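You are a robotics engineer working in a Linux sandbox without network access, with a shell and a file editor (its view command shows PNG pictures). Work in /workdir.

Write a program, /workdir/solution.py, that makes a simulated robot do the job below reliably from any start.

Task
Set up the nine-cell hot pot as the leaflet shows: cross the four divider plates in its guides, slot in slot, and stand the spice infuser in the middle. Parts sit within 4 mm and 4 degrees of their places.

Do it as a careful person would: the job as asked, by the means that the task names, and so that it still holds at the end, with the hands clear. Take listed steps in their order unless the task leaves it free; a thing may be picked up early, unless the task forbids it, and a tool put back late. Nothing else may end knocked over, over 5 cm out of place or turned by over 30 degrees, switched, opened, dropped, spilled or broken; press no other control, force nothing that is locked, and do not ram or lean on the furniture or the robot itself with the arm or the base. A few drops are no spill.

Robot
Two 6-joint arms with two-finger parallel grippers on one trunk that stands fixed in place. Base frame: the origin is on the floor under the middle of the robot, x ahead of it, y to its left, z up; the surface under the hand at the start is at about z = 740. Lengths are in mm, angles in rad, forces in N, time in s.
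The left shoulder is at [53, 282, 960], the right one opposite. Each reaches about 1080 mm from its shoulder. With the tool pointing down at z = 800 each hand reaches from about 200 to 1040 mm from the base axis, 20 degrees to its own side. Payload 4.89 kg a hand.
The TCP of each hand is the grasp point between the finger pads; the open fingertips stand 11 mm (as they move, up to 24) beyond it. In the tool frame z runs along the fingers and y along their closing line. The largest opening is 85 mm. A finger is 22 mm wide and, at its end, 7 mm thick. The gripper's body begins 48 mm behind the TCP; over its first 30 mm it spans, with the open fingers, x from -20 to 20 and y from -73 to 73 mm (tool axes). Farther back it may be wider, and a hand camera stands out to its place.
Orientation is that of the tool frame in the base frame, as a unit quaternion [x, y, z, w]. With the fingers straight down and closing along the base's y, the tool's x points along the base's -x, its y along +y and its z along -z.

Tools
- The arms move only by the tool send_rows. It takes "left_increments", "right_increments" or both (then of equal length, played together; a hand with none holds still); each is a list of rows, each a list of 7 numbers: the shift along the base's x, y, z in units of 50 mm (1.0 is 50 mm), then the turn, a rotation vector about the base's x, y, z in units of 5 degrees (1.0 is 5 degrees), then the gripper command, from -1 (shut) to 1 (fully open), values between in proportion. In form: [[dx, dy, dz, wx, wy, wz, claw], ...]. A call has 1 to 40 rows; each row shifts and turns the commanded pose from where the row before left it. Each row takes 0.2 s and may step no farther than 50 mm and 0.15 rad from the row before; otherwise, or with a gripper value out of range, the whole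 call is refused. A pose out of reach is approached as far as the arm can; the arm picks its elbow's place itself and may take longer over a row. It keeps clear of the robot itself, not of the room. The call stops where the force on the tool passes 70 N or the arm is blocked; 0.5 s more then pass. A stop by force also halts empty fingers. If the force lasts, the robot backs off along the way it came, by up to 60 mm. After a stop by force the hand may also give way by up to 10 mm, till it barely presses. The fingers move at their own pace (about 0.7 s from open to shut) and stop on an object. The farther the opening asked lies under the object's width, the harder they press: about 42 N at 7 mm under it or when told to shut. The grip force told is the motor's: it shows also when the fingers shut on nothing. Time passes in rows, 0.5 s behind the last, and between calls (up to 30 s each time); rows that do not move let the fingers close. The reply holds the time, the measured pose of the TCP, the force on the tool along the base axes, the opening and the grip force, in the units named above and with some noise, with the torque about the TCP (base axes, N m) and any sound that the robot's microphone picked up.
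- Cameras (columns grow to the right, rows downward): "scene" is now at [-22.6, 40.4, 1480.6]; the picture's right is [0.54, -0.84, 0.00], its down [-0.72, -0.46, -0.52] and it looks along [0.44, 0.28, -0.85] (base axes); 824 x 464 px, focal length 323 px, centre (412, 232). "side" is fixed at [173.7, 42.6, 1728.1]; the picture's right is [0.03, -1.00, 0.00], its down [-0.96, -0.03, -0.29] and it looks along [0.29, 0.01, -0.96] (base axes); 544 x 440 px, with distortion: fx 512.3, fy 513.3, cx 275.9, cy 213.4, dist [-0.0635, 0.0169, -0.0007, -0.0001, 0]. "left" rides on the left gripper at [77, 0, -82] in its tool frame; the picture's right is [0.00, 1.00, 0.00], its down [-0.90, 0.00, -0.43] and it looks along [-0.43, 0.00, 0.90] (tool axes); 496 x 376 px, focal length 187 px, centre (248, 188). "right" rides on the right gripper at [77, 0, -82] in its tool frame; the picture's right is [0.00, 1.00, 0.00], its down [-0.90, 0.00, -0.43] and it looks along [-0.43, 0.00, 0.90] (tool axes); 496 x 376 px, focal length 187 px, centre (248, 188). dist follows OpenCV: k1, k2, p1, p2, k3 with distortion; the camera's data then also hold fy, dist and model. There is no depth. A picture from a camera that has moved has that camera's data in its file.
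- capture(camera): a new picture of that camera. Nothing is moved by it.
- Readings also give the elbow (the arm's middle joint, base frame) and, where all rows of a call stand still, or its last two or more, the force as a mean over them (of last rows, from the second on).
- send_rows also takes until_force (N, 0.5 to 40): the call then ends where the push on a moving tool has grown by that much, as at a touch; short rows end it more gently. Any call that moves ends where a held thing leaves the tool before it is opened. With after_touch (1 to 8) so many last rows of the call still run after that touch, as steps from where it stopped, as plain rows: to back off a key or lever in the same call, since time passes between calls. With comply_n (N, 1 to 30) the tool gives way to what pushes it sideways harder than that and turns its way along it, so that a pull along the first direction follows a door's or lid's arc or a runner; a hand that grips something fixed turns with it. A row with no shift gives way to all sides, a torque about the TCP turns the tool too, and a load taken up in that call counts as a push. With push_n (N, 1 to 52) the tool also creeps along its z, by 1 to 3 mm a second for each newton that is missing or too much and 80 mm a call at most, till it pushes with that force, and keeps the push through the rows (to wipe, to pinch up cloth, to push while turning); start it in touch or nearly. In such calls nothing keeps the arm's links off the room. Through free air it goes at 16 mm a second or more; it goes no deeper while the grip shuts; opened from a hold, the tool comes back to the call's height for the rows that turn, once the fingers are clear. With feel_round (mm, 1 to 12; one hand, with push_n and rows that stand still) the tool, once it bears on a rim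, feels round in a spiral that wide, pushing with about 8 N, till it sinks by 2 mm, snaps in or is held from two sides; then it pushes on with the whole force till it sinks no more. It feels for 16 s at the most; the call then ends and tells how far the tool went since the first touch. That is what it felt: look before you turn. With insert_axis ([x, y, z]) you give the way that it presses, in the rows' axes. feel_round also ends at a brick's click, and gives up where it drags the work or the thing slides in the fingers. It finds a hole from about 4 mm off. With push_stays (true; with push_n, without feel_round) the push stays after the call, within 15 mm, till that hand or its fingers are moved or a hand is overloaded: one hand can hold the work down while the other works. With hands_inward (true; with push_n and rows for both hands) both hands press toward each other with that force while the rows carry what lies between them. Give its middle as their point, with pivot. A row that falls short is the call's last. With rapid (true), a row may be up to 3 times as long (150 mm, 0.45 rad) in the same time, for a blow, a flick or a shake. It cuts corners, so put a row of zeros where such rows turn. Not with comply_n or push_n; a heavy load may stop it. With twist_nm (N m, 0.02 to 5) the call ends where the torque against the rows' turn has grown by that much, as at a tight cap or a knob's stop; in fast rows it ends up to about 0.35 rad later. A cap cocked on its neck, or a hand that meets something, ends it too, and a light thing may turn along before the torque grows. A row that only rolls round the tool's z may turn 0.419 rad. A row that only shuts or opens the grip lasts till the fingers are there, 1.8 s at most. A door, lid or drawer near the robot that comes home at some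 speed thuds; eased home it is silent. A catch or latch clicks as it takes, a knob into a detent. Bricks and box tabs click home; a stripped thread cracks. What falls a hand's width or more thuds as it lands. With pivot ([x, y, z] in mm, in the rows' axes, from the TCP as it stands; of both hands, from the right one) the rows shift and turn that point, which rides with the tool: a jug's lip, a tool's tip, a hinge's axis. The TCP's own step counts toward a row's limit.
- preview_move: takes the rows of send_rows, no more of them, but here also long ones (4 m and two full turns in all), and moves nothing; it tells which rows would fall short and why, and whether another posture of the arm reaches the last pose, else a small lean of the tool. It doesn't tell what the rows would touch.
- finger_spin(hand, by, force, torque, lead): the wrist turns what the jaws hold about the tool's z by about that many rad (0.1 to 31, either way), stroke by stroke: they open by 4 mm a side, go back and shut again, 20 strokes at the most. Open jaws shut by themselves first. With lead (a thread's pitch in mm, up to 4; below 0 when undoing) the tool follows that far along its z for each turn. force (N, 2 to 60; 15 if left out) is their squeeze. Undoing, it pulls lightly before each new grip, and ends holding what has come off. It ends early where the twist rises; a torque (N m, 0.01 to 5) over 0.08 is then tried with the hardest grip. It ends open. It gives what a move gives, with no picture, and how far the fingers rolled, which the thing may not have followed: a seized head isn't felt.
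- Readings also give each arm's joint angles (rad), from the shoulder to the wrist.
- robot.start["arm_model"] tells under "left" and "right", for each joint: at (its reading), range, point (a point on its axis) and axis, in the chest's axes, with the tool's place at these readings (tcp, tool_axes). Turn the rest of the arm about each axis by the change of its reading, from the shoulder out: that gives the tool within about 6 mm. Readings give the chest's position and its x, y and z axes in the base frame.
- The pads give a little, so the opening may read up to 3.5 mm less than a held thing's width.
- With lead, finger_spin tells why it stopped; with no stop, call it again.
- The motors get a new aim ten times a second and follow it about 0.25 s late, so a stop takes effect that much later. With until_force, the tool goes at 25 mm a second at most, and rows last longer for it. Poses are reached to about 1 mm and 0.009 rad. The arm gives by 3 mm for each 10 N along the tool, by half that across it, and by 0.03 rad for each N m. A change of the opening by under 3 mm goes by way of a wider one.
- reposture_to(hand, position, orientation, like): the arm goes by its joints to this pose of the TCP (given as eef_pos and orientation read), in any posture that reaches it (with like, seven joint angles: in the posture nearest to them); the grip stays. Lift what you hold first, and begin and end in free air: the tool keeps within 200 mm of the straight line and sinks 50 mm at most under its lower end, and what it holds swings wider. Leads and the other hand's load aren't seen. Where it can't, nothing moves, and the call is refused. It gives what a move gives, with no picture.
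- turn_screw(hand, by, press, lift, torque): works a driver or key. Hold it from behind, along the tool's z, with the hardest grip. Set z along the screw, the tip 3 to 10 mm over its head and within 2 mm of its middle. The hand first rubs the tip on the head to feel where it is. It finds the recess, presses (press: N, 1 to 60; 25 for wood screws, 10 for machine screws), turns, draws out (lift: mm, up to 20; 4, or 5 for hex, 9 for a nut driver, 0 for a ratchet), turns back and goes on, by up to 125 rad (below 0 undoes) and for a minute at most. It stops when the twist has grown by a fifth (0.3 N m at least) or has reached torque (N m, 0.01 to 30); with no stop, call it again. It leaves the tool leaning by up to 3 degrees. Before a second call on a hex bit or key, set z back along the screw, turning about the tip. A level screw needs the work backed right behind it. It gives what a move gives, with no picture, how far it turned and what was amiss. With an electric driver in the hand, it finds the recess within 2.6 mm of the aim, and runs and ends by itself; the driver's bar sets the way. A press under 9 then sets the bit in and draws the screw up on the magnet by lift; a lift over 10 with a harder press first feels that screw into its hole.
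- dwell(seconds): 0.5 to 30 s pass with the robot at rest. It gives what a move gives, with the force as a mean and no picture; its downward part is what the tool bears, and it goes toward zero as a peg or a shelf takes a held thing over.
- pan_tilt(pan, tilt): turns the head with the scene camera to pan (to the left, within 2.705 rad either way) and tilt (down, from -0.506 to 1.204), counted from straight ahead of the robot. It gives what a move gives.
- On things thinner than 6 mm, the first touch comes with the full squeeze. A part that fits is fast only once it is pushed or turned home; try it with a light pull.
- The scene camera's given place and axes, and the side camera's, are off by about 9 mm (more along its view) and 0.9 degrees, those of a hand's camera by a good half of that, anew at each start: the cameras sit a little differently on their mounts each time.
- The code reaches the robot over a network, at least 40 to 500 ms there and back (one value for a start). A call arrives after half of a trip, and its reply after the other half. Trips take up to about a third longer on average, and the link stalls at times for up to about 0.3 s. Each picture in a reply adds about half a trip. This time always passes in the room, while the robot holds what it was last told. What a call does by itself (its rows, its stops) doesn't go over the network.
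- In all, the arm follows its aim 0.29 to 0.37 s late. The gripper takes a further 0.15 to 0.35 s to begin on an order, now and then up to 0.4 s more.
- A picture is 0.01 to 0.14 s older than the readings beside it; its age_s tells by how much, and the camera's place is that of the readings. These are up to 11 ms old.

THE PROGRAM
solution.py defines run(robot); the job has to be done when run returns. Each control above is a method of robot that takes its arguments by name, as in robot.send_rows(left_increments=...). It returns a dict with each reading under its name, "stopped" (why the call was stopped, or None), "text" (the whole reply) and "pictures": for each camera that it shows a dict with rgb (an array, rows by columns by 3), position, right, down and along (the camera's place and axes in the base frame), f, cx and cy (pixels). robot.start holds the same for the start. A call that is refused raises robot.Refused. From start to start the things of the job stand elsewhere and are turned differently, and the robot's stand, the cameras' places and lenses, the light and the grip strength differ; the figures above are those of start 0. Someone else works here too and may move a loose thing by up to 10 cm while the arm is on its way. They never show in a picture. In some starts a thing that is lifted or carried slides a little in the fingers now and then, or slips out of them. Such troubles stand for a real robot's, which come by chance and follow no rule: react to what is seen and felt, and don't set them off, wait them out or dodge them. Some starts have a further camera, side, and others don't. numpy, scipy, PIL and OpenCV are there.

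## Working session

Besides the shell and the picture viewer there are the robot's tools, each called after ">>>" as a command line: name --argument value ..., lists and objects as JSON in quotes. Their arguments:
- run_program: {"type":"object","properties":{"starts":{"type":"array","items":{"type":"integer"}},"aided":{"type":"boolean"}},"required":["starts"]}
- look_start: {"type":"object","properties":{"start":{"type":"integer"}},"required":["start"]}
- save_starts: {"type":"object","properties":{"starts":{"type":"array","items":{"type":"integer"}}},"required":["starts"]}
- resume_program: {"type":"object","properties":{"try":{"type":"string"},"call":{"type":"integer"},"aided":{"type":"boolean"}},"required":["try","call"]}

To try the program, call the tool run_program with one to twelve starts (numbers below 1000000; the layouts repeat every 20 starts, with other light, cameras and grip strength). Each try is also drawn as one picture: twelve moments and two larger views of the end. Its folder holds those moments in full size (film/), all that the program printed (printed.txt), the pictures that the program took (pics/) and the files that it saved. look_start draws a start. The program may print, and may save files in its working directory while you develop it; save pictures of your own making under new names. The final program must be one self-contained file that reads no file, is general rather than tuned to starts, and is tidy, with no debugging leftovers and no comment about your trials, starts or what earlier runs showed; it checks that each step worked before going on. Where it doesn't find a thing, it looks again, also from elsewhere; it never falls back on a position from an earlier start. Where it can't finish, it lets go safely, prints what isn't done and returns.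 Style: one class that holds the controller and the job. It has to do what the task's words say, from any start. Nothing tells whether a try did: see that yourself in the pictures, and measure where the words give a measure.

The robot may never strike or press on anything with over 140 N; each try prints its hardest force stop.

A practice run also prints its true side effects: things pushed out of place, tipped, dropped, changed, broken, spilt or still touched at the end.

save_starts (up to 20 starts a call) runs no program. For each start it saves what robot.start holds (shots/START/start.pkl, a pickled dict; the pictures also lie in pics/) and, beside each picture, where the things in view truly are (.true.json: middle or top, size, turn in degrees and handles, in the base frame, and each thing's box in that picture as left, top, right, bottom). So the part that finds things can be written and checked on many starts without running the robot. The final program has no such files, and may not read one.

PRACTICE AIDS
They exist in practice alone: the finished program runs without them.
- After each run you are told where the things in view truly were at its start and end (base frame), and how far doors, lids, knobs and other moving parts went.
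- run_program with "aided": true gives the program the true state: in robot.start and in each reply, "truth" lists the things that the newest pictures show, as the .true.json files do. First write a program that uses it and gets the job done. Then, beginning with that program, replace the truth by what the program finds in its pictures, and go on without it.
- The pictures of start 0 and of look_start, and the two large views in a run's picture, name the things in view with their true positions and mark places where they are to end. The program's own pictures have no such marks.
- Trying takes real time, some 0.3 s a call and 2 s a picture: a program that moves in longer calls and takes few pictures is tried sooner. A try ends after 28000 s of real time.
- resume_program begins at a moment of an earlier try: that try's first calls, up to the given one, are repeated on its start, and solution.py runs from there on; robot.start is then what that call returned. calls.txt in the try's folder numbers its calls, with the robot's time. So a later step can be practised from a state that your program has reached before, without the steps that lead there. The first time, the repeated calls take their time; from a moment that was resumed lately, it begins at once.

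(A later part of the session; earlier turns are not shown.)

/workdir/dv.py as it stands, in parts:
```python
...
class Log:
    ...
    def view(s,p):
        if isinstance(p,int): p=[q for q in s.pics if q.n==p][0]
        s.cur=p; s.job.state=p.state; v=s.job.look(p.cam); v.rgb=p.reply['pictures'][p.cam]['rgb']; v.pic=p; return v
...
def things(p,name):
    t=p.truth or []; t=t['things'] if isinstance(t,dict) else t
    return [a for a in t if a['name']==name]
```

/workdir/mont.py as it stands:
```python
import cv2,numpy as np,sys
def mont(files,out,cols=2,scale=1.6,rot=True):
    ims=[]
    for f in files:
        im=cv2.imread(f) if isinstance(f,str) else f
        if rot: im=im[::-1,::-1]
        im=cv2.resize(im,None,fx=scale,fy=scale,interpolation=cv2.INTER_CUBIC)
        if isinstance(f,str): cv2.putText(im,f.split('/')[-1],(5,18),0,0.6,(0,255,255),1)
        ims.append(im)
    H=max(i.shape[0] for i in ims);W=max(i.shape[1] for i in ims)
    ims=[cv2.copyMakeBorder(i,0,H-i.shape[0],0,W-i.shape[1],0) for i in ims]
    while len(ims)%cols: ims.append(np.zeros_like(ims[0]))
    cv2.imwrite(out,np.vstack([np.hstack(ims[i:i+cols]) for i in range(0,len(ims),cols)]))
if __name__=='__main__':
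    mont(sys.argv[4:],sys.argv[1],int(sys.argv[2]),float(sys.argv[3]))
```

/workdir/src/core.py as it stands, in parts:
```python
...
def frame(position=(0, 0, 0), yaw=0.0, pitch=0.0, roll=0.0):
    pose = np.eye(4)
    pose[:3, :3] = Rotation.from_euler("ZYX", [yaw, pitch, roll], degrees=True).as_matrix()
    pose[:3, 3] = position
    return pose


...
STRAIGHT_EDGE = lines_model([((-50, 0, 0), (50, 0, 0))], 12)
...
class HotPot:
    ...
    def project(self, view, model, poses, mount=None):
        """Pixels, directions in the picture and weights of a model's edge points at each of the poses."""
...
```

>>> run_program --starts '[0,1,2,3,4,5,6,7,8,9]' --aided true

```text
start 0: the program ran to its end; ended at 345 s after 139 calls; force stops 0; side effects: none; picture: runs/017_start0/film.png
truly, at the start (base frame, mm): square pot middle [419.0, 160.0, 785.0], turned -91.0 degrees; divider plate middle [422.0, -37.0, 792.0], turned -4.0 degrees; divider plate middle [419.0, -73.0, 792.0], turned -4.0 degrees; divider plate middle [416.0, -109.0, 792.0], turned -4.0 degrees; divider plate middle [414.0, -145.0, 792.0], turned -4.0 degrees; spice infuser middle [375.0, 374.0, 792.0], turned -179.0 degrees; leaflet middle [729.0, 117.0, 873.0], turned -76.0 degrees; test key middle [442.0, -490.0, 811.0], slid to -0.0 (shut 0.0, open 3.0); plate holder middle [418.0, -89.0, 758.0], turned -94.0 degrees; leaflet middle [785.0, -520.0, 873.0], turned -90.0 degrees
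truly, at the end (base frame, mm): square pot middle [419.0, 160.0, 785.0], turned -91.0 degrees; divider plate middle [422.0, -37.0, 792.0], turned -4.0 degrees; divider plate middle [419.0, -73.0, 792.0], turned -4.0 degrees; divider plate middle [416.0, -109.0, 792.0], turned -4.0 degrees; divider plate middle [414.0, -145.0, 792.0], turned -4.0 degrees; spice infuser middle [419.0, 160.0, 796.0], turned -113.0 degrees; test key middle [442.0, -490.0, 811.0], slid to -0.0 (shut 0.0, open 3.0); leaflet middle [785.0, -520.0, 873.0], turned -90.0 degrees; blue lane button middle [471.0, -644.0, 764.0], turned -90.0 degrees; plate holder middle [418.0, -89.0, 758.0], turned -94.0 degrees
truly, parts that move: test key slides from 0 (shut) to 3 (open) mm: -0 at the start, -0 to -0 on the way, -0 at the end
STAGED lying call 57 -41 205 [([388.0, 363.0, 773.0], 155.0, 89)]
solution.py:996: UserWarning: Gimbal lock detected. Setting third angle to zero since it is not possible to uniquely determine all angles.
  if up not in ('calibrate',): self.robot.note(up + '>' + name, brief(r))
solution.py:839: UserWarning: Gimbal lock detected. Setting third angle to zero since it is not possible to uniquely determine all angles.
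  return self.take("left", infuser @ spin, infuser @ spin @ grasp, grip, 4)
solution.py:889: UserWarning: Gimbal lock detected. Setting third angle to zero since it is not possible to uniquely determine all angles.
  hold = self.pick_infuser(self.find_infuser() if in_cell is None else in_cell)
The hot pot is set up.

start 1: the program ran to its end; ended at 755 s after 280 calls; force stops 0; side effects: none; picture: runs/017_start1/film.png
truly, at the start (base frame, mm): square pot middle [454.0, 155.0, 785.0], turned -89.0 degrees; divider plate middle [510.0, -70.0, 792.0], turned -13.0 degrees; divider plate middle [502.0, -105.0, 792.0], turned -13.0 degrees; divider plate middle [494.0, -141.0, 792.0], turned -13.0 degrees; divider plate middle [486.0, -176.0, 792.0], turned -13.0 degrees; spice infuser middle [445.0, 362.0, 792.0], turned 139.0 degrees; plate holder middle [498.0, -122.0, 758.0], turned -103.0 degrees; test key middle [492.0, -490.0, 811.0], slid to -0.0 (shut 0.0, open 3.0); leaflet middle [780.0, 196.0, 873.0], turned -87.0 degrees; leaflet middle [835.0, -520.0, 873.0], turned -90.0 degrees
truly, at the end (base frame, mm): square pot middle [454.0, 155.0, 785.0], turned -89.0 degrees; divider plate middle [510.0, -70.0, 792.0], turned -13.0 degrees; divider plate middle [502.0, -105.0, 792.0], turned -13.0 degrees; divider plate middle [494.0, -141.0, 792.0], turned -13.0 degrees; divider plate middle [486.0, -176.0, 792.0], turned -13.0 degrees; spice infuser middle [454.0, 155.0, 796.0], turned 82.0 degrees; test key middle [492.0, -490.0, 811.0], slid to -0.0 (shut 0.0, open 3.0); plate holder middle [498.0, -122.0, 758.0], turned -103.0 degrees; blue lane button middle [521.0, -644.0, 764.0], turned -90.0 degrees; leaflet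 middle [835.0, -520.0, 873.0], turned -90.0 degrees
truly, parts that move: test key slides from 0 (shut) to 3 (open) mm: -0 at the start, -0 to -0 on the way, -0 at the end
SETBACK call 50 the left arm stopped: stopped in row 15 (left hand): the held thing le
SETBACK call 81 the left arm stopped: stopped in row 13 (left hand): the held thing le
SETBACK call 109 the left arm stopped: stopped in row 15 (left hand): the held thing le
SETBACK call 142 the left arm stopped: stopped in row 15 (left hand): the held thing le
STAGED lying call 182 67 195 [([512.0, 357.0, 773.0], -50.0, 89)]
SETBACK call 202 the infuser is no longer where it was seen
solution.py:996: UserWarning: Gimbal lock detected. Setting third angle to zero since it is not possible to uniquely determine all angles.
  if up not in ('calibrate',): self.robot.note(up + '>' + name, brief(r))
solution.py:839: UserWarning: Gimbal lock detected. Setting third angle to zero since it is not possible to uniquely determine all angles.
  return self.take("left", infuser @ spin, infuser @ spin @ grasp, grip, 4)
solution.py:889: UserWarning: Gimbal lock detected. Setting third angle to zero since it is not possible to uniquely determine all angles.
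  hold = self.pick_infuser(self.find_infuser() if in_cell is None else in_cell)
The hot pot is set up.

start 2: the program ran to its end; ended at 196 s after 103 calls; force stops 0; side effects: none; picture: runs/017_start2/film.png
truly, at the start (base frame, mm): square pot middle [381.0, 155.0, 785.0], turned -92.0 degrees; divider plate middle [327.0, -43.0, 792.0], turned 7.0 degrees; divider plate middle [331.0, -78.0, 792.0], turned 7.0 degrees; divider plate middle [336.0, -114.0, 792.0], turned 7.0 degrees; divider plate middle [340.0, -150.0, 792.0], turned 7.0 degrees; spice infuser middle [437.0, 361.0, 792.0], turned -154.0 degrees; leaflet middle [724.0, 147.0, 873.0], turned -99.0 degrees; test key middle [442.0, -490.0, 811.0], slid to -0.0 (shut 0.0, open 3.0); plate holder middle [333.0, -95.0, 758.0], turned -83.0 degrees
truly, at the end (base frame, mm): square pot middle [381.0, 155.0, 785.0], turned -92.0 degrees; divider plate middle [327.0, -43.0, 792.0], turned 7.0 degrees; divider plate middle [331.0, -78.0, 792.0], turned 7.0 degrees; divider plate middle [336.0, -114.0, 792.0], turned 7.0 degrees; divider plate middle [340.0, -150.0, 792.0], turned 7.0 degrees; spice infuser middle [381.0, 154.0, 796.0], turned -122.0 degrees; test key middle [442.0, -490.0, 811.0], slid to -0.0 (shut 0.0, open 3.0); leaflet middle [785.0, -520.0, 873.0], turned -90.0 degrees; blue lane button middle [471.0, -644.0, 764.0], turned -90.0 degrees
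truly, parts that move: test key slides from 0 (shut) to 3 (open) mm: -0 at the start, -0 to -0 on the way, -0 at the end
STAGED near call 58 123 167 [([511.0, 317.0, 792.0], -66.0, 0)]
The hot pot is set up.

start 3: the program ran to its end; ended at 308 s after 137 calls; force stops 4, the hardest at 91 N; side effects: hp basket on the floor; picture: runs/017_start3/film.png
truly, at the start (base frame, mm): square pot middle [377.0, 257.0, 785.0], turned -92.0 degrees; divider plate middle [348.0, 46.0, 792.0], turned 4.0 degrees; divider plate middle [350.0, 10.0, 792.0], turned 4.0 degrees; divider plate middle [353.0, -26.0, 792.0], turned 4.0 degrees; divider plate middle [355.0, -62.0, 792.0], turned 4.0 degrees; spice infuser middle [468.0, 483.0, 792.0], turned 155.0 degrees; leaflet middle [678.0, 192.0, 873.0], turned -76.0 degrees; plate holder middle [351.0, -7.0, 758.0], turned -86.0 degrees; test key middle [442.0, -390.0, 811.0], slid to -0.0 (shut 0.0, open 3.0)
truly, at the end (base frame, mm): square pot middle [377.0, 257.0, 785.0], turned -92.0 degrees; divider plate middle [348.0, 46.0, 792.0], turned 4.0 degrees; divider plate middle [350.0, 10.0, 792.0], turned 4.0 degrees; divider plate middle [353.0, -26.0, 792.0], turned 4.0 degrees; divider plate middle [355.0, -62.0, 792.0], turned 4.0 degrees; spice infuser middle [386.0, 594.0, 33.0], turned -149.0 degrees; test key middle [442.0, -390.0, 811.0], slid to -0.0 (shut 0.0, open 3.0); leaflet middle [785.0, -420.0, 873.0], turned -90.0 degrees; blue lane button middle [471.0, -544.0, 764.0], turned -90.0 degrees; button holder middle [396.0, -570.0, 752.0], turned -90.0 degrees
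truly, parts that move: test key slides from 0 (shut) to 3 (open) mm: -0 at the start, -0 to -0 on the way, -0 at the end
SETBACK call 50 the left arm stopped: stopped in row 14 (left hand): the held thing le
SETBACK call 82 the infuser was not found
SETBACK call 85 the right arm stopped: stopped in row 16 (left hand): the force on the
SETBACK call 88 the right arm stopped: stopped in row 5 (left hand): the force on the 
SETBACK call 91 the right arm stopped: stopped in row 5 (left hand): the force on the 
SETBACK call 94 the right arm stopped: stopped in row 6 (left hand): the force on the 
SETBACK call 128 the left hand does not hold the part
Not done: the infuser (the left hand does not hold the part)

start 4: the program ran to its end; ended at 720 s after 252 calls; force stops 0; side effects: hp basket on the floor; picture: runs/017_start4/film.png
truly, at the start (base frame, mm): square pot middle [440.0, 122.0, 785.0], turned -89.0 degrees; divider plate middle [464.0, -110.0, 792.0], turned -19.0 degrees; divider plate middle [452.0, -144.0, 792.0], turned -19.0 degrees; divider plate middle [441.0, -178.0, 792.0], turned -19.0 degrees; divider plate middle [429.0, -212.0, 792.0], turned -19.0 degrees; spice infuser middle [473.0, 321.0, 792.0], turned 145.0 degrees; leaflet middle [788.0, 94.0, 873.0], turned -81.0 degrees; test key middle [492.0, -540.0, 811.0], slid to -0.0 (shut 0.0, open 3.0); leaflet middle [835.0, -570.0, 873.0], turned -90.0 degrees; plate holder middle [447.0, -160.0, 758.0], turned -109.0 degrees
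truly, at the end (base frame, mm): square pot middle [440.0, 122.0, 785.0], turned -89.0 degrees; divider plate middle [464.0, -110.0, 792.0], turned -19.0 degrees; divider plate middle [452.0, -144.0, 792.0], turned -19.0 degrees; divider plate middle [441.0, -178.0, 792.0], turned -19.0 degrees; divider plate middle [429.0, -212.0, 792.0], turned -19.0 degrees; spice infuser middle [20.0, 1018.0, 33.0], turned 162.0 degrees; test key middle [492.0, -540.0, 811.0], slid to -0.0 (shut 0.0, open 3.0); plate holder middle [447.0, -160.0, 758.0], turned -109.0 degrees
truly, parts that move: test key slides from 0 (shut) to 3 (open) mm: -0 at the start, -0 to -0 on the way, -0 at the end
STAGED near call 58 52 170 [([489.0, 291.0, 792.0], -124.0, 0)]
SETBACK call 81 the left arm stopped: stopped in row 10 (left hand): the held thing le
SETBACK call 117 the left hand does not hold the part
SETBACK call 145 the infuser cannot be reached
SETBACK call 173 the infuser is no longer where it was seen
SETBACK call 199 the infuser cannot be reached
SETBACK call 223 the infuser cannot be reached
SETBACK call 247 the infuser cannot be reached
Not done: the infuser (the infuser cannot be reached)

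start 5: the program ran to its end; ended at 316 s after 134 calls; force stops 0; side effects: none; picture: runs/017_start5/film.png
truly, at the start (base frame, mm): square pot middle [419.0, 59.0, 785.0], turned -87.0 degrees; divider plate middle [484.0, -149.0, 792.0], turned 12.0 degrees; divider plate middle [491.0, -185.0, 792.0], turned 12.0 degrees; divider plate middle [499.0, -220.0, 792.0], turned 12.0 degrees; divider plate middle [506.0, -255.0, 792.0], turned 12.0 degrees; spice infuser middle [346.0, 297.0, 792.0], turned 72.0 degrees; leaflet middle [796.0, 55.0, 873.0], turned -97.0 degrees; test key middle [492.0, -590.0, 811.0], slid to -0.0 (shut 0.0, open 3.0); leaflet middle [835.0, -620.0, 873.0], turned -90.0 degrees; plate holder middle [495.0, -201.0, 758.0], turned -78.0 degrees; blue lane button middle [521.0, -744.0, 764.0], turned -90.0 degrees
truly, at the end (base frame, mm): square pot middle [419.0, 59.0, 785.0], turned -87.0 degrees; divider plate middle [484.0, -149.0, 792.0], turned 12.0 degrees; divider plate middle [491.0, -185.0, 792.0], turned 12.0 degrees; divider plate middle [499.0, -220.0, 792.0], turned 12.0 degrees; divider plate middle [506.0, -255.0, 792.0], turned 12.0 degrees; spice infuser middle [419.0, 60.0, 796.0], turned 134.0 degrees; test key middle [492.0, -590.0, 811.0], slid to -0.0 (shut 0.0, open 3.0); plate holder middle [495.0, -201.0, 758.0], turned -78.0 degrees
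truly, parts that move: test key slides from 0 (shut) to 3 (open) mm: -0 at the start, -0 to -0 on the way, -0 at the end
STAGED lying call 57 -73 214 [([336.0, 269.0, 773.0], -43.0, 89)]
solution.py:996: UserWarning: Gimbal lock detected. Setting third angle to zero since it is not possible to uniquely determine all angles.
  if up not in ('calibrate',): self.robot.note(up + '>' + name, brief(r))
solution.py:839: UserWarning: Gimbal lock detected. Setting third angle to zero since it is not possible to uniquely determine all angles.
  return self.take("left", infuser @ spin, infuser @ spin @ grasp, grip, 4)
solution.py:889: UserWarning: Gimbal lock detected. Setting third angle to zero since it is not possible to uniquely determine all angles.
  hold = self.pick_infuser(self.find_infuser() if in_cell is None else in_cell)
The hot pot is set up.

start 6: the program ran to its end; ended at 562 s after 233 calls; force stops 0; side effects: none; picture: runs/017_start6/film.png
truly, at the start (base frame, mm): square pot middle [495.0, 179.0, 785.0], turned -86.0 degrees; divider plate middle [544.0, -57.0, 792.0], turned -30.0 degrees; divider plate middle [526.0, -88.0, 792.0], turned -30.0 degrees; divider plate middle [508.0, -119.0, 792.0], turned -30.0 degrees; divider plate middle [489.0, -150.0, 792.0], turned -30.0 degrees; spice infuser middle [494.0, 382.0, 792.0], turned 160.0 degrees; plate holder middle [517.0, -102.0, 758.0], turned -120.0 degrees; leaflet middle [781.0, 114.0, 873.0], turned -88.0 degrees; test key middle [492.0, -490.0, 811.0], slid to -0.0 (shut 0.0, open 3.0)
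truly, at the end (base frame, mm): square pot middle [495.0, 179.0, 785.0], turned -86.0 degrees; divider plate middle [544.0, -57.0, 792.0], turned -30.0 degrees; divider plate middle [526.0, -88.0, 792.0], turned -30.0 degrees; divider plate middle [508.0, -119.0, 792.0], turned -30.0 degrees; divider plate middle [489.0, -150.0, 792.0], turned -30.0 degrees; spice infuser middle [541.0, 407.0, 773.0], turned -24.0 degrees; test key middle [492.0, -490.0, 811.0], slid to -0.0 (shut 0.0, open 3.0); plate holder middle [517.0, -102.0, 758.0], turned -120.0 degrees; blue lane button middle [521.0, -644.0, 764.0], turned -90.0 degrees; leaflet middle [835.0, -520.0, 873.0], turned -90.0 degrees
truly, parts that move: test key slides from 0 (shut) to 3 (open) mm: -0 at the start, -0 to -0 on the way, -0 at the end
STAGED lying call 56 67 224 [([541.0, 407.0, 773.0], -24.0, 89)]
SETBACK call 84 the infuser was not found
solution.py:996: UserWarning: Gimbal lock detected. Setting third angle to zero since it is not possible to uniquely determine all angles.
  if up not in ('calibrate',): self.robot.note(up + '>' + name, brief(r))
SETBACK call 106 the infuser is no longer where it was seen
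SETBACK call 130 the infuser is no longer where it was seen
SETBACK call 154 the infuser is no longer where it was seen
SETBACK call 178 the infuser is no longer where it was seen
SETBACK call 202 the infuser is no longer where it was seen
SETBACK call 226 the infuser is no longer where it was seen
Not done: the infuser (the infuser is no longer where it was seen)

start 7: the program ran to its end; ended at 244 s after 106 calls; force stops 0; side effects: none; picture: runs/017_start7/film.png
truly, at the start (base frame, mm): square pot middle [417.0, 111.0, 785.0], turned -87.0 degrees; divider plate middle [418.0, -113.0, 792.0], turned -13.0 degrees; divider plate middle [410.0, -149.0, 792.0], turned -13.0 degrees; divider plate middle [403.0, -184.0, 792.0], turned -13.0 degrees; divider plate middle [395.0, -219.0, 792.0], turned -13.0 degrees; spice infuser middle [324.0, 312.0, 792.0], turned 109.0 degrees; leaflet middle [714.0, 51.0, 873.0], turned -83.0 degrees; plate holder middle [407.0, -165.0, 758.0], turned -103.0 degrees; test key middle [442.0, -540.0, 811.0], slid to -0.0 (shut 0.0, open 3.0)
truly, at the end (base frame, mm): square pot middle [417.0, 111.0, 785.0], turned -87.0 degrees; divider plate middle [418.0, -113.0, 792.0], turned -13.0 degrees; divider plate middle [410.0, -149.0, 792.0], turned -13.0 degrees; divider plate middle [403.0, -184.0, 792.0], turned -13.0 degrees; divider plate middle [395.0, -219.0, 792.0], turned -13.0 degrees; spice infuser middle [417.0, 112.0, 796.0], turned -82.0 degrees; test key middle [442.0, -540.0, 811.0], slid to -0.0 (shut 0.0, open 3.0); plate holder middle [407.0, -165.0, 758.0], turned -103.0 degrees; leaflet middle [785.0, -570.0, 873.0], turned -90.0 degrees
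truly, parts that move: test key slides from 0 (shut) to 3 (open) mm: -0 at the start, -0 to -0 on the way, -0 at the end
STAGED near call 61 72 164 [([480.0, 279.0, 792.0], -157.0, 0)]
The hot pot is set up.

start 8: the program ran to its end; ended at 479 s after 193 calls; force stops 0; side effects: none; picture: runs/017_start8/film.png
truly, at the start (base frame, mm): square pot middle [436.0, 158.0, 785.0], turned -89.0 degrees; divider plate middle [345.0, -50.0, 792.0], turned -6.0 degrees; divider plate middle [341.0, -86.0, 792.0], turned -6.0 degrees; divider plate middle [337.0, -122.0, 792.0], turned -6.0 degrees; divider plate middle [333.0, -158.0, 792.0], turned -6.0 degrees; spice infuser middle [480.0, 364.0, 792.0], turned -65.0 degrees; leaflet middle [773.0, 63.0, 873.0], turned -91.0 degrees; test key middle [442.0, -490.0, 811.0], slid to -0.0 (shut 0.0, open 3.0); leaflet middle [785.0, -520.0, 873.0], turned -90.0 degrees; plate holder middle [339.0, -103.0, 758.0], turned -96.0 degrees
truly, at the end (base frame, mm): square pot middle [436.0, 158.0, 785.0], turned -89.0 degrees; divider plate middle [345.0, -50.0, 792.0], turned -6.0 degrees; divider plate middle [341.0, -86.0, 792.0], turned -6.0 degrees; divider plate middle [337.0, -122.0, 792.0], turned -6.0 degrees; divider plate middle [333.0, -158.0, 792.0], turned -6.0 degrees; spice infuser middle [489.0, 359.0, 772.0], turned 113.0 degrees; test key middle [442.0, -490.0, 811.0], slid to -0.0 (shut 0.0, open 3.0); leaflet middle [785.0, -520.0, 873.0], turned -90.0 degrees; blue lane button middle [471.0, -644.0, 764.0], turned -90.0 degrees
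truly, parts that move: test key slides from 0 (shut) to 3 (open) mm: -0 at the start, -0 to -0 on the way, -0 at the end
SETBACK call 53 the left arm stopped: stopped in row 15 (left hand): the held thing le
SETBACK call 77 the left arm stopped: stopped in row 31 (left hand): the arm was block
SETBACK call 79 the left arm stopped: stopped in row 4 (left hand): the arm was blocke
SETBACK call 99 the left arm stopped: stopped in row 31 (left hand): the arm was block
SETBACK call 101 the left arm stopped: stopped in row 6 (left hand): the arm was blocke
SETBACK call 121 the left arm stopped: stopped in row 31 (left hand): the arm was block
SETBACK call 123 the left arm stopped: stopped in row 4 (left hand): the arm was blocke
SETBACK call 143 the left arm stopped: stopped in row 31 (left hand): the arm was block
SETBACK call 145 the left arm stopped: stopped in row 4 (left hand): the arm was blocke
SETBACK call 165 the left arm stopped: stopped in row 31 (left hand): the arm was block
SETBACK call 167 the left arm stopped: stopped in row 5 (left hand): the arm was blocke
SETBACK call 187 the left arm stopped: stopped in row 31 (left hand): the arm was block
SETBACK call 189 the left arm stopped: stopped in row 4 (left hand): the arm was blocke
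Not done: the infuser (the left arm stopped: stopped in row 4 (left hand): the arm was blocked; the commanded pose is now the measured one)

start 9: the program ran to its end; ended at 512 s after 214 calls; force stops 0; side effects: none; picture: runs/017_start9/film.png
truly, at the start (base frame, mm): square pot middle [416.0, 170.0, 785.0], turned -90.0 degrees; divider plate middle [391.0, -69.0, 792.0], turned 3.0 degrees; divider plate middle [393.0, -105.0, 792.0], turned 3.0 degrees; divider plate middle [395.0, -141.0, 792.0], turned 3.0 degrees; divider plate middle [397.0, -177.0, 792.0], turned 3.0 degrees; spice infuser middle [517.0, 367.0, 792.0], turned 126.0 degrees; leaflet middle [733.0, 199.0, 873.0], turned -82.0 degrees; test key middle [442.0, -490.0, 811.0], slid to -0.0 (shut 0.0, open 3.0); leaflet middle [785.0, -520.0, 873.0], turned -90.0 degrees; plate holder middle [394.0, -121.0, 758.0], turned -87.0 degrees
truly, at the end (base frame, mm): square pot middle [416.0, 170.0, 785.0], turned -90.0 degrees; divider plate middle [391.0, -69.0, 792.0], turned 3.0 degrees; divider plate middle [393.0, -105.0, 792.0], turned 3.0 degrees; divider plate middle [395.0, -141.0, 792.0], turned 3.0 degrees; divider plate middle [397.0, -177.0, 792.0], turned 3.0 degrees; spice infuser middle [423.0, 343.0, 773.0], turned 105.0 degrees; test key middle [442.0, -490.0, 811.0], slid to -0.0 (shut 0.0, open 3.0); leaflet middle [785.0, -520.0, 873.0], turned -90.0 degrees; plate holder middle [394.0, -121.0, 758.0], turned -87.0 degrees; blue lane button middle [471.0, -644.0, 764.0], turned -90.0 degrees
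truly, parts that move: test key slides from 0 (shut) to 3 (open) mm: -0 at the start, -0 to -0 on the way, -0 at the end
SETBACK call 48 the left arm stopped: stopped in row 10 (left hand): the held thing le
SETBACK call 75 the left hand did not arrive
SETBACK call 102 the left hand did not arrive
SETBACK call 128 the left hand did not arrive
SETBACK call 156 the left hand did not arrive
SETBACK call 182 the left hand did not arrive
SETBACK call 208 the left hand did not arrive
Not done: the infuser (the left hand did not arrive)
```

```bash
cd /workdir; for s in 3 4; do echo "=== $s"; awk '$1>=40' runs/017_start$s/notes.txt | grep -v -E "is_seated|pic |RAISE (next_step|set_inf)|track_pot|overview|reaches False" | cut -c1-210 | head -75; done
```

```text
=== 3
 42 83.9 standing_infuser>search (P[468.9 483.5 794.    0.    0.    0. ] [0.98 0.98 0.98 0.98])
 42 83.9 standing_infuser>refine (P[469.4 483.4 792.    0.    0.    0. ] 0.70)
 42 83.9 pick_infuser>standing_infuser P[469.4 483.4 792.    0.    0.    0. ]
 44 87.9 take>touches False
 48 93.2 pick_infuser>take P[  0.   0.  50. 180.   0. 180.]
 48 93.2 set_infuser>pick_infuser P[  0.   0.  50. 180.   0. 180.]
 49 96.0 set_infuser>lift_infuser None
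 50 99.2 STOP ['next_step', 'set_infuser', 'move'] stopped in row 14 (left hand): the held thing left the tool; the commanded pose is now the measured one
 50 99.2 HEARD ['heard: thud, thud, thud']
 50 99.2 SETBACK the left arm stopped: stopped in row 14 (left hand): the held thing left the tool; the commanded pose is now the measured one
 50 99.2 TRUTH [('squ', [377.0, 257.0, 785.0], -92.0, 0), ('div', [348.0, 46.0, 792.0], 4.0, 2), ('div', [350.0, 10.0, 792.0], 4.0, 2), ('div', [353.0, -26.0, 792.0], 4.0, 178), ('div', [355.0, -62.0, 792.0], 4
 58 111.7 standing_infuser>search (P[386.6 240.9 794.    0.    0.    0. ] [0.12 0.12 0.12 0.11])
 58 111.7 next_step>standing_infuser None
 64 126.6 standing_infuser>search (P[675.4  69.6 794.    0.    0.    0. ] [0.42 0.42 0.33 0.33])
 64 126.6 find_infuser>standing_infuser None
 70 139.8 standing_infuser>search (P[585.6 309.4 794.    0.    0.    0. ] [0.28 0.27 0.27 0.24])
 70 139.8 find_infuser>standing_infuser None
 70 139.8 tipped_infuser>search (P[454.8 102.9 768.8 179.7  88.2  -2.1] [0.47 0.43 0.42 0.41])
 70 139.8 find_infuser>tipped_infuser None
 76 160.4 standing_infuser>search (P[580.2 314.8 794.    0.    0.    0. ] [0.31 0.31 0.31 0.29])
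 76 160.4 find_infuser>standing_infuser None
 76 160.4 tipped_infuser>search (P[479.5 256.4 854.2  -1.7  65.   -3.2] [0.46 0.46 0.45 0.45])
 76 160.4 find_infuser>tipped_infuser None
 82 188.5 standing_infuser>search (P[657.4  34.1 794.    0.    0.    0. ] [0.29 0.29 0.29 0.28])
 82 188.5 find_infuser>standing_infuser None
 82 188.5 tipped_infuser>search (P[ 356.5  402.9  768.9 -174.1   88.9    6. ] [0.48 0.46 0.41 0.4 ])
 82 188.5 find_infuser>tipped_infuser None
 82 188.5 RAISE find_infuser the infuser was not found
 82 188.5 SETBACK the infuser was not found
 82 188.5 TRUTH [('squ', [377.0, 257.0, 785.0], -92.0, 0), ('pla', [351.0, -7.0, 758.0], -86.0, 0), ('div', [348.0, 46.0, 792.0], 4.0, 2), ('div', [350.0, 10.0, 792.0], 4.0, 2), ('div', [353.0, -26.0, 792.0], 4
 85 199.0 SETBACK the right arm stopped: stopped in row 16 (left hand): the force on the tool passed its limit at 91 N (the readings are from after the stop) (hand on the other arm); the commanded pose is now t
 85 199.0 TRUTH [('squ', [377.0, 257.0, 785.0], -92.0, 0), ('pla', [351.0, -7.0, 758.0], -86.0, 0), ('div', [348.0, 46.0, 792.0], 4.0, 2), ('div', [350.0, 10.0, 792.0], 4.0, 2), ('div', [353.0, -26.0, 792.0], 4
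 88 202.8 SETBACK the right arm stopped: stopped in row 5 (left hand): the force on the tool passed its limit at 90 N (the readings are from after the stop) (hand on the other arm); the commanded pose is now th
 88 202.8 TRUTH [('squ', [377.0, 257.0, 785.0], -92.0, 0), ('pla', [351.0, -7.0, 758.0], -86.0, 0), ('div', [348.0, 46.0, 792.0], 4.0, 2), ('div', [350.0, 10.0, 792.0], 4.0, 2), ('div', [353.0, -26.0, 792.0], 4
 91 206.4 SETBACK the right arm stopped: stopped in row 5 (left hand): the force on the tool passed its limit at 91 N (the readings are from after the stop) (hand on the other arm); the commanded pose is now th
 91 206.4 TRUTH [('squ', [377.0, 257.0, 785.0], -92.0, 0), ('pla', [351.0, -7.0, 758.0], -86.0, 0), ('div', [348.0, 46.0, 792.0], 4.0, 2), ('div', [350.0, 10.0, 792.0], 4.0, 2), ('div', [353.0, -26.0, 792.0], 4
 94 210.3 SETBACK the right arm stopped: stopped in row 6 (left hand): the force on the tool passed its limit at 78 N (the readings are from after the stop) (hand on the other arm); the commanded pose is now th
 94 210.3 TRUTH [('squ', [377.0, 257.0, 785.0], -92.0, 0), ('pla', [351.0, -7.0, 758.0], -86.0, 0), ('div', [348.0, 46.0, 792.0], 4.0, 2), ('div', [350.0, 10.0, 792.0], 4.0, 2), ('div', [353.0, -26.0, 792.0], 4
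100 216.8 standing_infuser>search (P[378.4 254.1 794.    0.    0.    0. ] [0.15 0.15 0.14 0.13])
100 216.8 next_step>standing_infuser None
106 231.8 standing_infuser>search (P[675.3  69.6 794.    0.    0.    0. ] [0.42 0.42 0.37 0.34])
106 231.8 find_infuser>standing_infuser None
112 245.1 standing_infuser>search (P[586.5 308.6 794.    0.    0.    0. ] [0.28 0.28 0.27 0.26])
112 245.1 find_infuser>standing_infuser None
112 245.1 tipped_infuser>search (P[ 453.3  113.8  772.9 -179.8   88.4   -1.5] [0.47 0.44 0.41 0.39])
112 245.1 find_infuser>tipped_infuser None
118 266.7 standing_infuser>search (P[580.1 315.  794.    0.    0.    0. ] [0.31 0.31 0.31 0.29])
118 266.7 find_infuser>standing_infuser None
118 266.7 tipped_infuser>search (P[480.7 258.1 852.7  -2.1  65.1  -1.4] [0.5  0.49 0.48 0.48])
118 266.7 tipped_infuser>refine (P[478.9 257.  855.6  -2.   66.2  -2.1] 0.34)
118 266.7 find_infuser>tipped_infuser P[478.9 257.  855.6  -2.   66.2  -2.1]
118 266.7 set_infuser>find_infuser P[478.9 257.  855.6  -2.   66.2  -2.1]
119 266.7 plan_grasp>reaches True
119 266.7 pick_infuser>plan_grasp (P[0. 0. 0. 0. 0. 0.] P[  0.    0.   48.3 180.   70.  180. ] ns)
122 284.6 tipped_infuser>search (P[478.1 254.3 856.   -2.5  68.7  -8.3] [0.54 0.52 0.49 0.35])
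122 284.6 tipped_infuser>refine (P[477.8 254.2 855.6  -2.8  69.5  -8.4] 0.43)
122 284.6 pick_infuser>tipped_infuser P[477.8 254.2 855.6  -2.8  69.5  -8.4]
124 288.8 take>touches False
128 293.4 RAISE take the left hand does not hold the part
128 293.4 RAISE pick_infuser the left hand does not hold the part
128 293.4 SETBACK the left hand does not hold the part
128 293.4 TRUTH [('squ', [377.0, 257.0, 785.0], -92.0, 0), ('pla', [351.0, -7.0, 758.0], -86.0, 0), ('div', [348.0, 46.0, 792.0], 4.0, 2), ('div', [350.0, 10.0, 792.0], 4.0, 2), ('div', [353.0, -26.0, 792.0], 4
=== 4
 42 97.8 standing_infuser>search (P[474.1 321.  793.9   0.    0.    0. ] [0.95 0.95 0.95 0.95])
 42 97.8 standing_infuser>refine (P[474.7 320.8 791.9   0.    0.    0. ] 0.65)
 42 97.8 pick_infuser>standing_infuser P[474.7 320.8 791.9   0.    0.    0. ]
 44 103.0 take>touches False
 47 108.3 pick_infuser>take P[  0.   0.  50. 180.   0. 180.]
 47 108.3 set_infuser>pick_infuser P[  0.   0.  50. 180.   0. 180.]
 48 111.4 set_infuser>lift_infuser None
 51 122.4 set_infuser>touches False
 52 124.5 set_infuser>touches True
 58 133.5 STAGED near [([489.0, 291.0, 792.0], -124.0, 0)]
 58 133.5 attempt>next_step None
 62 142.6 standing_infuser>search (P[443.3 118.9 793.9   0.    0.    0. ] [0.11 0.11 0.11 0.11])
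 62 142.6 next_step>standing_infuser None
 68 160.2 standing_infuser>search (P[487.8 290.4 793.9   0.    0.    0. ] [0.78 0.78 0.75 0.35])
 68 160.2 standing_infuser>refine (P[489.6 291.3 791.9   0.    0.    0. ] 0.68)
 68 160.2 find_infuser>standing_infuser P[489.6 291.3 791.9   0.    0.    0. ]
 70 164.8 standing_infuser>search (P[489.8 291.2 793.9   0.    0.    0. ] [1.04 1.04 1.04 1.04])
 70 164.8 standing_infuser>refine (P[489.9 290.9 791.9   0.    0.    0. ] 0.75)
 70 164.8 find_infuser>standing_infuser P[489.9 290.9 791.9   0.    0.    0. ]
 70 164.8 set_infuser>find_infuser P[489.9 290.9 791.9   0.    0.    0. ]
 71 164.8 plan_grasp>reaches True
 71 164.8 pick_infuser>plan_grasp (P[  0.   0.   0. -60.   0.   0.] P[  0.   0.  50. 180.   0. 180.] ns)
 74 172.2 standing_infuser>search (P[489.  291.  793.9   0.    0.    0. ] [0.83 0.83 0.83 0.83])
 74 172.2 standing_infuser>refine (P[489.1 290.2 791.9   0.    0.    0. ] 0.60)
 74 172.2 pick_infuser>standing_infuser P[489.1 290.2 791.9   0.    0.    0. ]
 76 177.4 take>touches False
 79 182.8 pick_infuser>take P[  0.   0.  50. 180.   0. 180.]
 79 182.8 set_infuser>pick_infuser P[  0.   0.  50. 180.   0. 180.]
 81 187.6 STOP ['set_infuser', 'lift_infuser', 'move'] stopped in row 10 (left hand): the held thing left the tool; the commanded pose is now the measured one
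 81 187.6 RAISE lift_infuser the left arm stopped: stopped in row 10 (left hand): the held thing left the tool; the commanded pose is now the measured one
 81 187.6 SETBACK the left arm stopped: stopped in row 10 (left hand): the held thing left the tool; the commanded pose is now the measured one
 81 187.6 TRUTH [('squ', [440.0, 122.0, 785.0], -89.0, 0), ('pla', [447.0, -160.0, 758.0], -109.0, 0), ('div', [464.0, -110.0, 792.0], -19.0, 2), ('div', [452.0, -144.0, 792.0], -19.0, 2), ('div', [441.0, -178.
 82 189.1 HEARD ['heard: thud']
 90 204.3 standing_infuser>search (P[450.2 104.9 793.9   0.    0.    0. ] [0.08 0.08 0.08 0.08])
 90 204.3 next_step>standing_infuser None
 96 219.6 standing_infuser>search (P[191.2 223.4 793.9   0.    0.    0. ] [0.35 0.33 0.32 0.31])
 96 219.6 find_infuser>standing_infuser None
102 235.3 standing_infuser>search (P[717.7 203.4 793.9   0.    0.    0. ] [0.31 0.29 0.29 0.27])
102 235.3 find_infuser>standing_infuser None
102 235.3 tipped_infuser>search (P[ 708.3  -14.7  774.6 -133.7   87.5   -1.8] [0.44 0.42 0.4  0.4 ])
102 235.3 find_infuser>tipped_infuser None
108 258.4 standing_infuser>search (P[728.5 110.6 793.9   0.    0.    0. ] [0.24 0.24 0.23 0.22])
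108 258.4 find_infuser>standing_infuser None
108 258.4 tipped_infuser>search (P[552.7 194.  807.2   0.6  61.3   0.5] [0.54 0.53 0.53 0.53])
108 258.4 tipped_infuser>refine (P[552.4 169.8 807.9   1.1  63.4   0.3] 0.38)
108 258.4 find_infuser>tipped_infuser P[552.4 169.8 807.9   1.1  63.4   0.3]
108 258.4 set_infuser>find_infuser P[552.4 169.8 807.9   1.1  63.4   0.3]
109 258.4 plan_grasp>reaches True
109 258.4 pick_infuser>plan_grasp (P[0. 0. 0. 0. 0. 0.] P[  0.    0.   48.3 180.   70.  180. ] ns)
112 277.2 tipped_infuser>search (P[551.1 172.7 807.8   1.3  65.4   0.7] [0.48 0.45])
112 277.2 tipped_infuser>refine (P[553.5 191.8 807.6   1.1  61.8   1.7] 0.33)
112 277.2 pick_infuser>tipped_infuser P[553.5 191.8 807.6   1.1  61.8   1.7]
114 282.4 take>touches False
117 287.1 RAISE take the left hand does not hold the part
117 287.1 RAISE pick_infuser the left hand does not hold the part
117 287.1 SETBACK the left hand does not hold the part
117 287.1 TRUTH [('squ', [440.0, 122.0, 785.0], -89.0, 0), ('pla', [447.0, -160.0, 758.0], -109.0, 0), ('div', [464.0, -110.0, 792.0], -19.0, 2), ('div', [452.0, -144.0, 792.0], -19.0, 2), ('div', [441.0, -178.
127 305.9 standing_infuser>search (P[424.8 104.6 793.9   0.    0.    0. ] [0.13 0.08 0.08 0.08])
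127 305.9 next_step>standing_infuser None
133 321.2 standing_infuser>search (P[191.9 175.1 793.9   0.    0.    0. ] [0.31 0.31 0.31 0.31])
133 321.2 find_infuser>standing_infuser None
139 337.0 standing_infuser>search (P[719.9 201.2 793.9   0.    0.    0. ] [0.31 0.3  0.3  0.29])
139 337.0 find_infuser>standing_infuser None
139 337.0 tipped_infuser>search (P[ 711.3  -18.7  772.  -132.3   87.5    0.2] [0.43 0.42 0.38 0.38])
139 337.0 find_infuser>tipped_infuser None
145 360.9 standing_infuser>search (P[ 543.3 -156.7  793.9    0.     0.     0. ] [0.27 0.24 0.24 0.22])
145 360.9 find_infuser>standing_infuser None
145 360.9 tipped_infuser>search (P[546.5 160.4 819.7   1.3  61.1   1.2] [0.55 0.54 0.53 0.53])
145 360.9 tipped_infuser>refine (P[546.5 160.4 820.1   1.3  63.3   0.5] 0.34)
145 360.9 find_infuser>tipped_infuser P[546.5 160.4 820.1   1.3  63.3   0.5]
145 360.9 set_infuser>find_infuser P[546.5 160.4 820.1   1.3  63.3   0.5]
145 360.9 RAISE plan_grasp the infuser cannot be reached
145 360.9 RAISE pick_infuser the infuser cannot be reached
145 360.9 SETBACK the infuser cannot be reached
145 360.9 TRUTH [('squ', [440.0, 122.0, 785.0], -89.0, 0), ('pla', [447.0, -160.0, 758.0], -109.0, 0), ('div', [464.0, -110.0, 792.0], -19.0, 2), ('div', [452.0, -144.0, 792.0], -19.0, 2), ('div', [441.0, -178.
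```

```bash
cd /workdir && cat > t30.py <<'E'
from dv import *
import sys
for run in sorted(r[5:] for p in sys.argv[1:] for r in glob.glob('runs/'+p+'*')):
    try: L=Log(run)
    except Exception: continue
    for i,c in enumerate(L.calls):
        r=c['reply']
        if r.get('stopped') and 'left the tool' in r['stopped'] and 'left hand' in r['stopped']:
            before=[things(p,'spice infuser')[0] for p in L.pics if p.n<i and things(p,'spice infuser')][-1:]
            after=[things(p,'spice infuser')[0] for p in L.pics if p.n>i and things(p,'spice infuser')][:1]
            pr=L.calls[i-1]['reply']
            R=Rotation.from_quat(r['left_orientation']).as_matrix()
            print(run,i+1,c['stack'][-2],r['stopped'][8:18],len(c['kw']['left_increments']),'from',pr.get('left_eef_pos'),'at',r['left_eef_pos'],'tilt %.0f'%np.degrees(np.arccos(-R[2,2])),'gap',pr.get('left_finger_gap'),pr.get('left_finger_force'),'->',r['left_finger_gap'],[(t['centre'],t['tilt']) for t in before+after])
E
python t30.py 007 008 009 010 011 012 013 015 017
```

```text
008_start16 316 rise in row 9 ( 10 from [420.0, 388.5, 844.2] at [419.9, 388.9, 921.8] tilt 0 gap 21.6 21.0 -> 0.2 [([419.0, 387.0, 792.0], 0)]
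009_start12 312 rise in row 10  10 from [336.6, 385.0, 842.6] at [336.9, 385.0, 933.9] tilt 0 gap 21.8 22.9 -> 0.1 [([334.0, 384.0, 792.0], 0), ([305.0, 77.0, 33.0], 89)]
012_start29 313 rise in row 10  10 from [516.8, 367.0, 841.7] at [517.6, 367.0, 956.2] tilt 0 gap 21.4 11.7 -> 16.8 [([517.0, 367.0, 792.0], 0), ([526.0, 368.0, 792.0], 0)]
015_start42 318 lift_infuser in row 10  10 from [436.3, 360.1, 841.4] at [437.8, 361.3, 956.5] tilt 0 gap 21.8 14.9 -> 17.2 [([437.0, 361.0, 792.0], 0), ([378.0, 153.0, 796.0], 0)]
017_start1 50 set_infuser in row 15  18 from [532.7, 421.9, 944.2] at [533.2, 424.7, 814.3] tilt 45 gap 21.1 18.8 -> 13.1 [([445.0, 362.0, 792.0], 0), ([513.0, 381.0, 773.0], 89)]
017_start1 81 lift_infuser in row 13  13 from [555.5, 414.6, 775.1] at [555.4, 414.5, 926.2] tilt 41 gap 21.2 19.6 -> 13.2 [([513.0, 381.0, 773.0], 89), ([556.0, 402.0, 792.0], 0)]
017_start1 109 set_infuser in row 15  18 from [504.9, 416.1, 944.7] at [504.7, 416.0, 812.1] tilt 45 gap 21.2 18.9 -> 10.9 [([556.0, 402.0, 792.0], 0), ([535.0, 381.0, 773.0], 89)]
017_start1 142 set_infuser in row 15  18 from [540.0, 403.6, 943.9] at [539.7, 402.6, 807.8] tilt 45 gap 21.1 19.7 -> 10.8 [([535.0, 381.0, 773.0], 89), ([552.0, 356.0, 773.0], 89)]
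017_start3 50 set_infuser in row 14  17 from [469.1, 483.5, 955.9] at [316.7, 452.6, 957.6] tilt 0 gap 21.6 13.7 -> 17.6 [([468.0, 483.0, 792.0], 0), ([386.0, 594.0, 33.0], 89)]
017_start4 81 lift_infuser in row 10  10 from [488.3, 298.8, 846.7] at [489.3, 299.7, 951.5] tilt 0 gap 21.6 12.3 -> 16.9 [([489.0, 291.0, 792.0], 0), ([20.0, 1018.0, 33.0], 89)]
017_start8 53 set_infuser in row 15  18 from [509.9, 393.5, 943.7] at [508.0, 391.5, 813.1] tilt 45 gap 20.4 16.1 -> 12.9 [([480.0, 364.0, 792.0], 0), ([489.0, 359.0, 772.0], 89)]
017_start9 48 lift_infuser in row 10  10 from [516.9, 367.8, 845.6] at [516.6, 367.6, 959.6] tilt 45 gap 21.1 31.6 -> 12.5 [([517.0, 367.0, 792.0], 0), ([423.0, 343.0, 773.0], 89)]
```

```bash
cd /workdir && cat > t31.py <<'E'
from dv import *
L=Log('017_start0'); ims=[]
for p in L.pics:
    if 'tipped' in p.tag or 'pick_infuser' in p.tag or ('find_infuser' in p.tag and p.cam=='left'):
        v=L.view(p); t=things(p,'spice infuser')
        if not t: continue
        u,w,*_=L.job.project(v,STRAIGHT_EDGE,frame(t[0]['centre'])[None]); u,w=int(u.mean()),int(w.mean())
        im=cv2.copyMakeBorder(v.rgb[:,:,::-1].copy(),80,80,80,80,0)[w+80-70:w+80+70,u+80-70:u+80+70]
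        ims.append(cv2.resize(im,(420,420),interpolation=cv2.INTER_CUBIC))
while len(ims)%4: ims.append(np.zeros_like(ims[0]))
cv2.imwrite('tmp/a.png',np.vstack([np.hstack(ims[i:i+4]) for i in range(0,len(ims),4)]))
E
python t31.py
```

```text
(no output)
```

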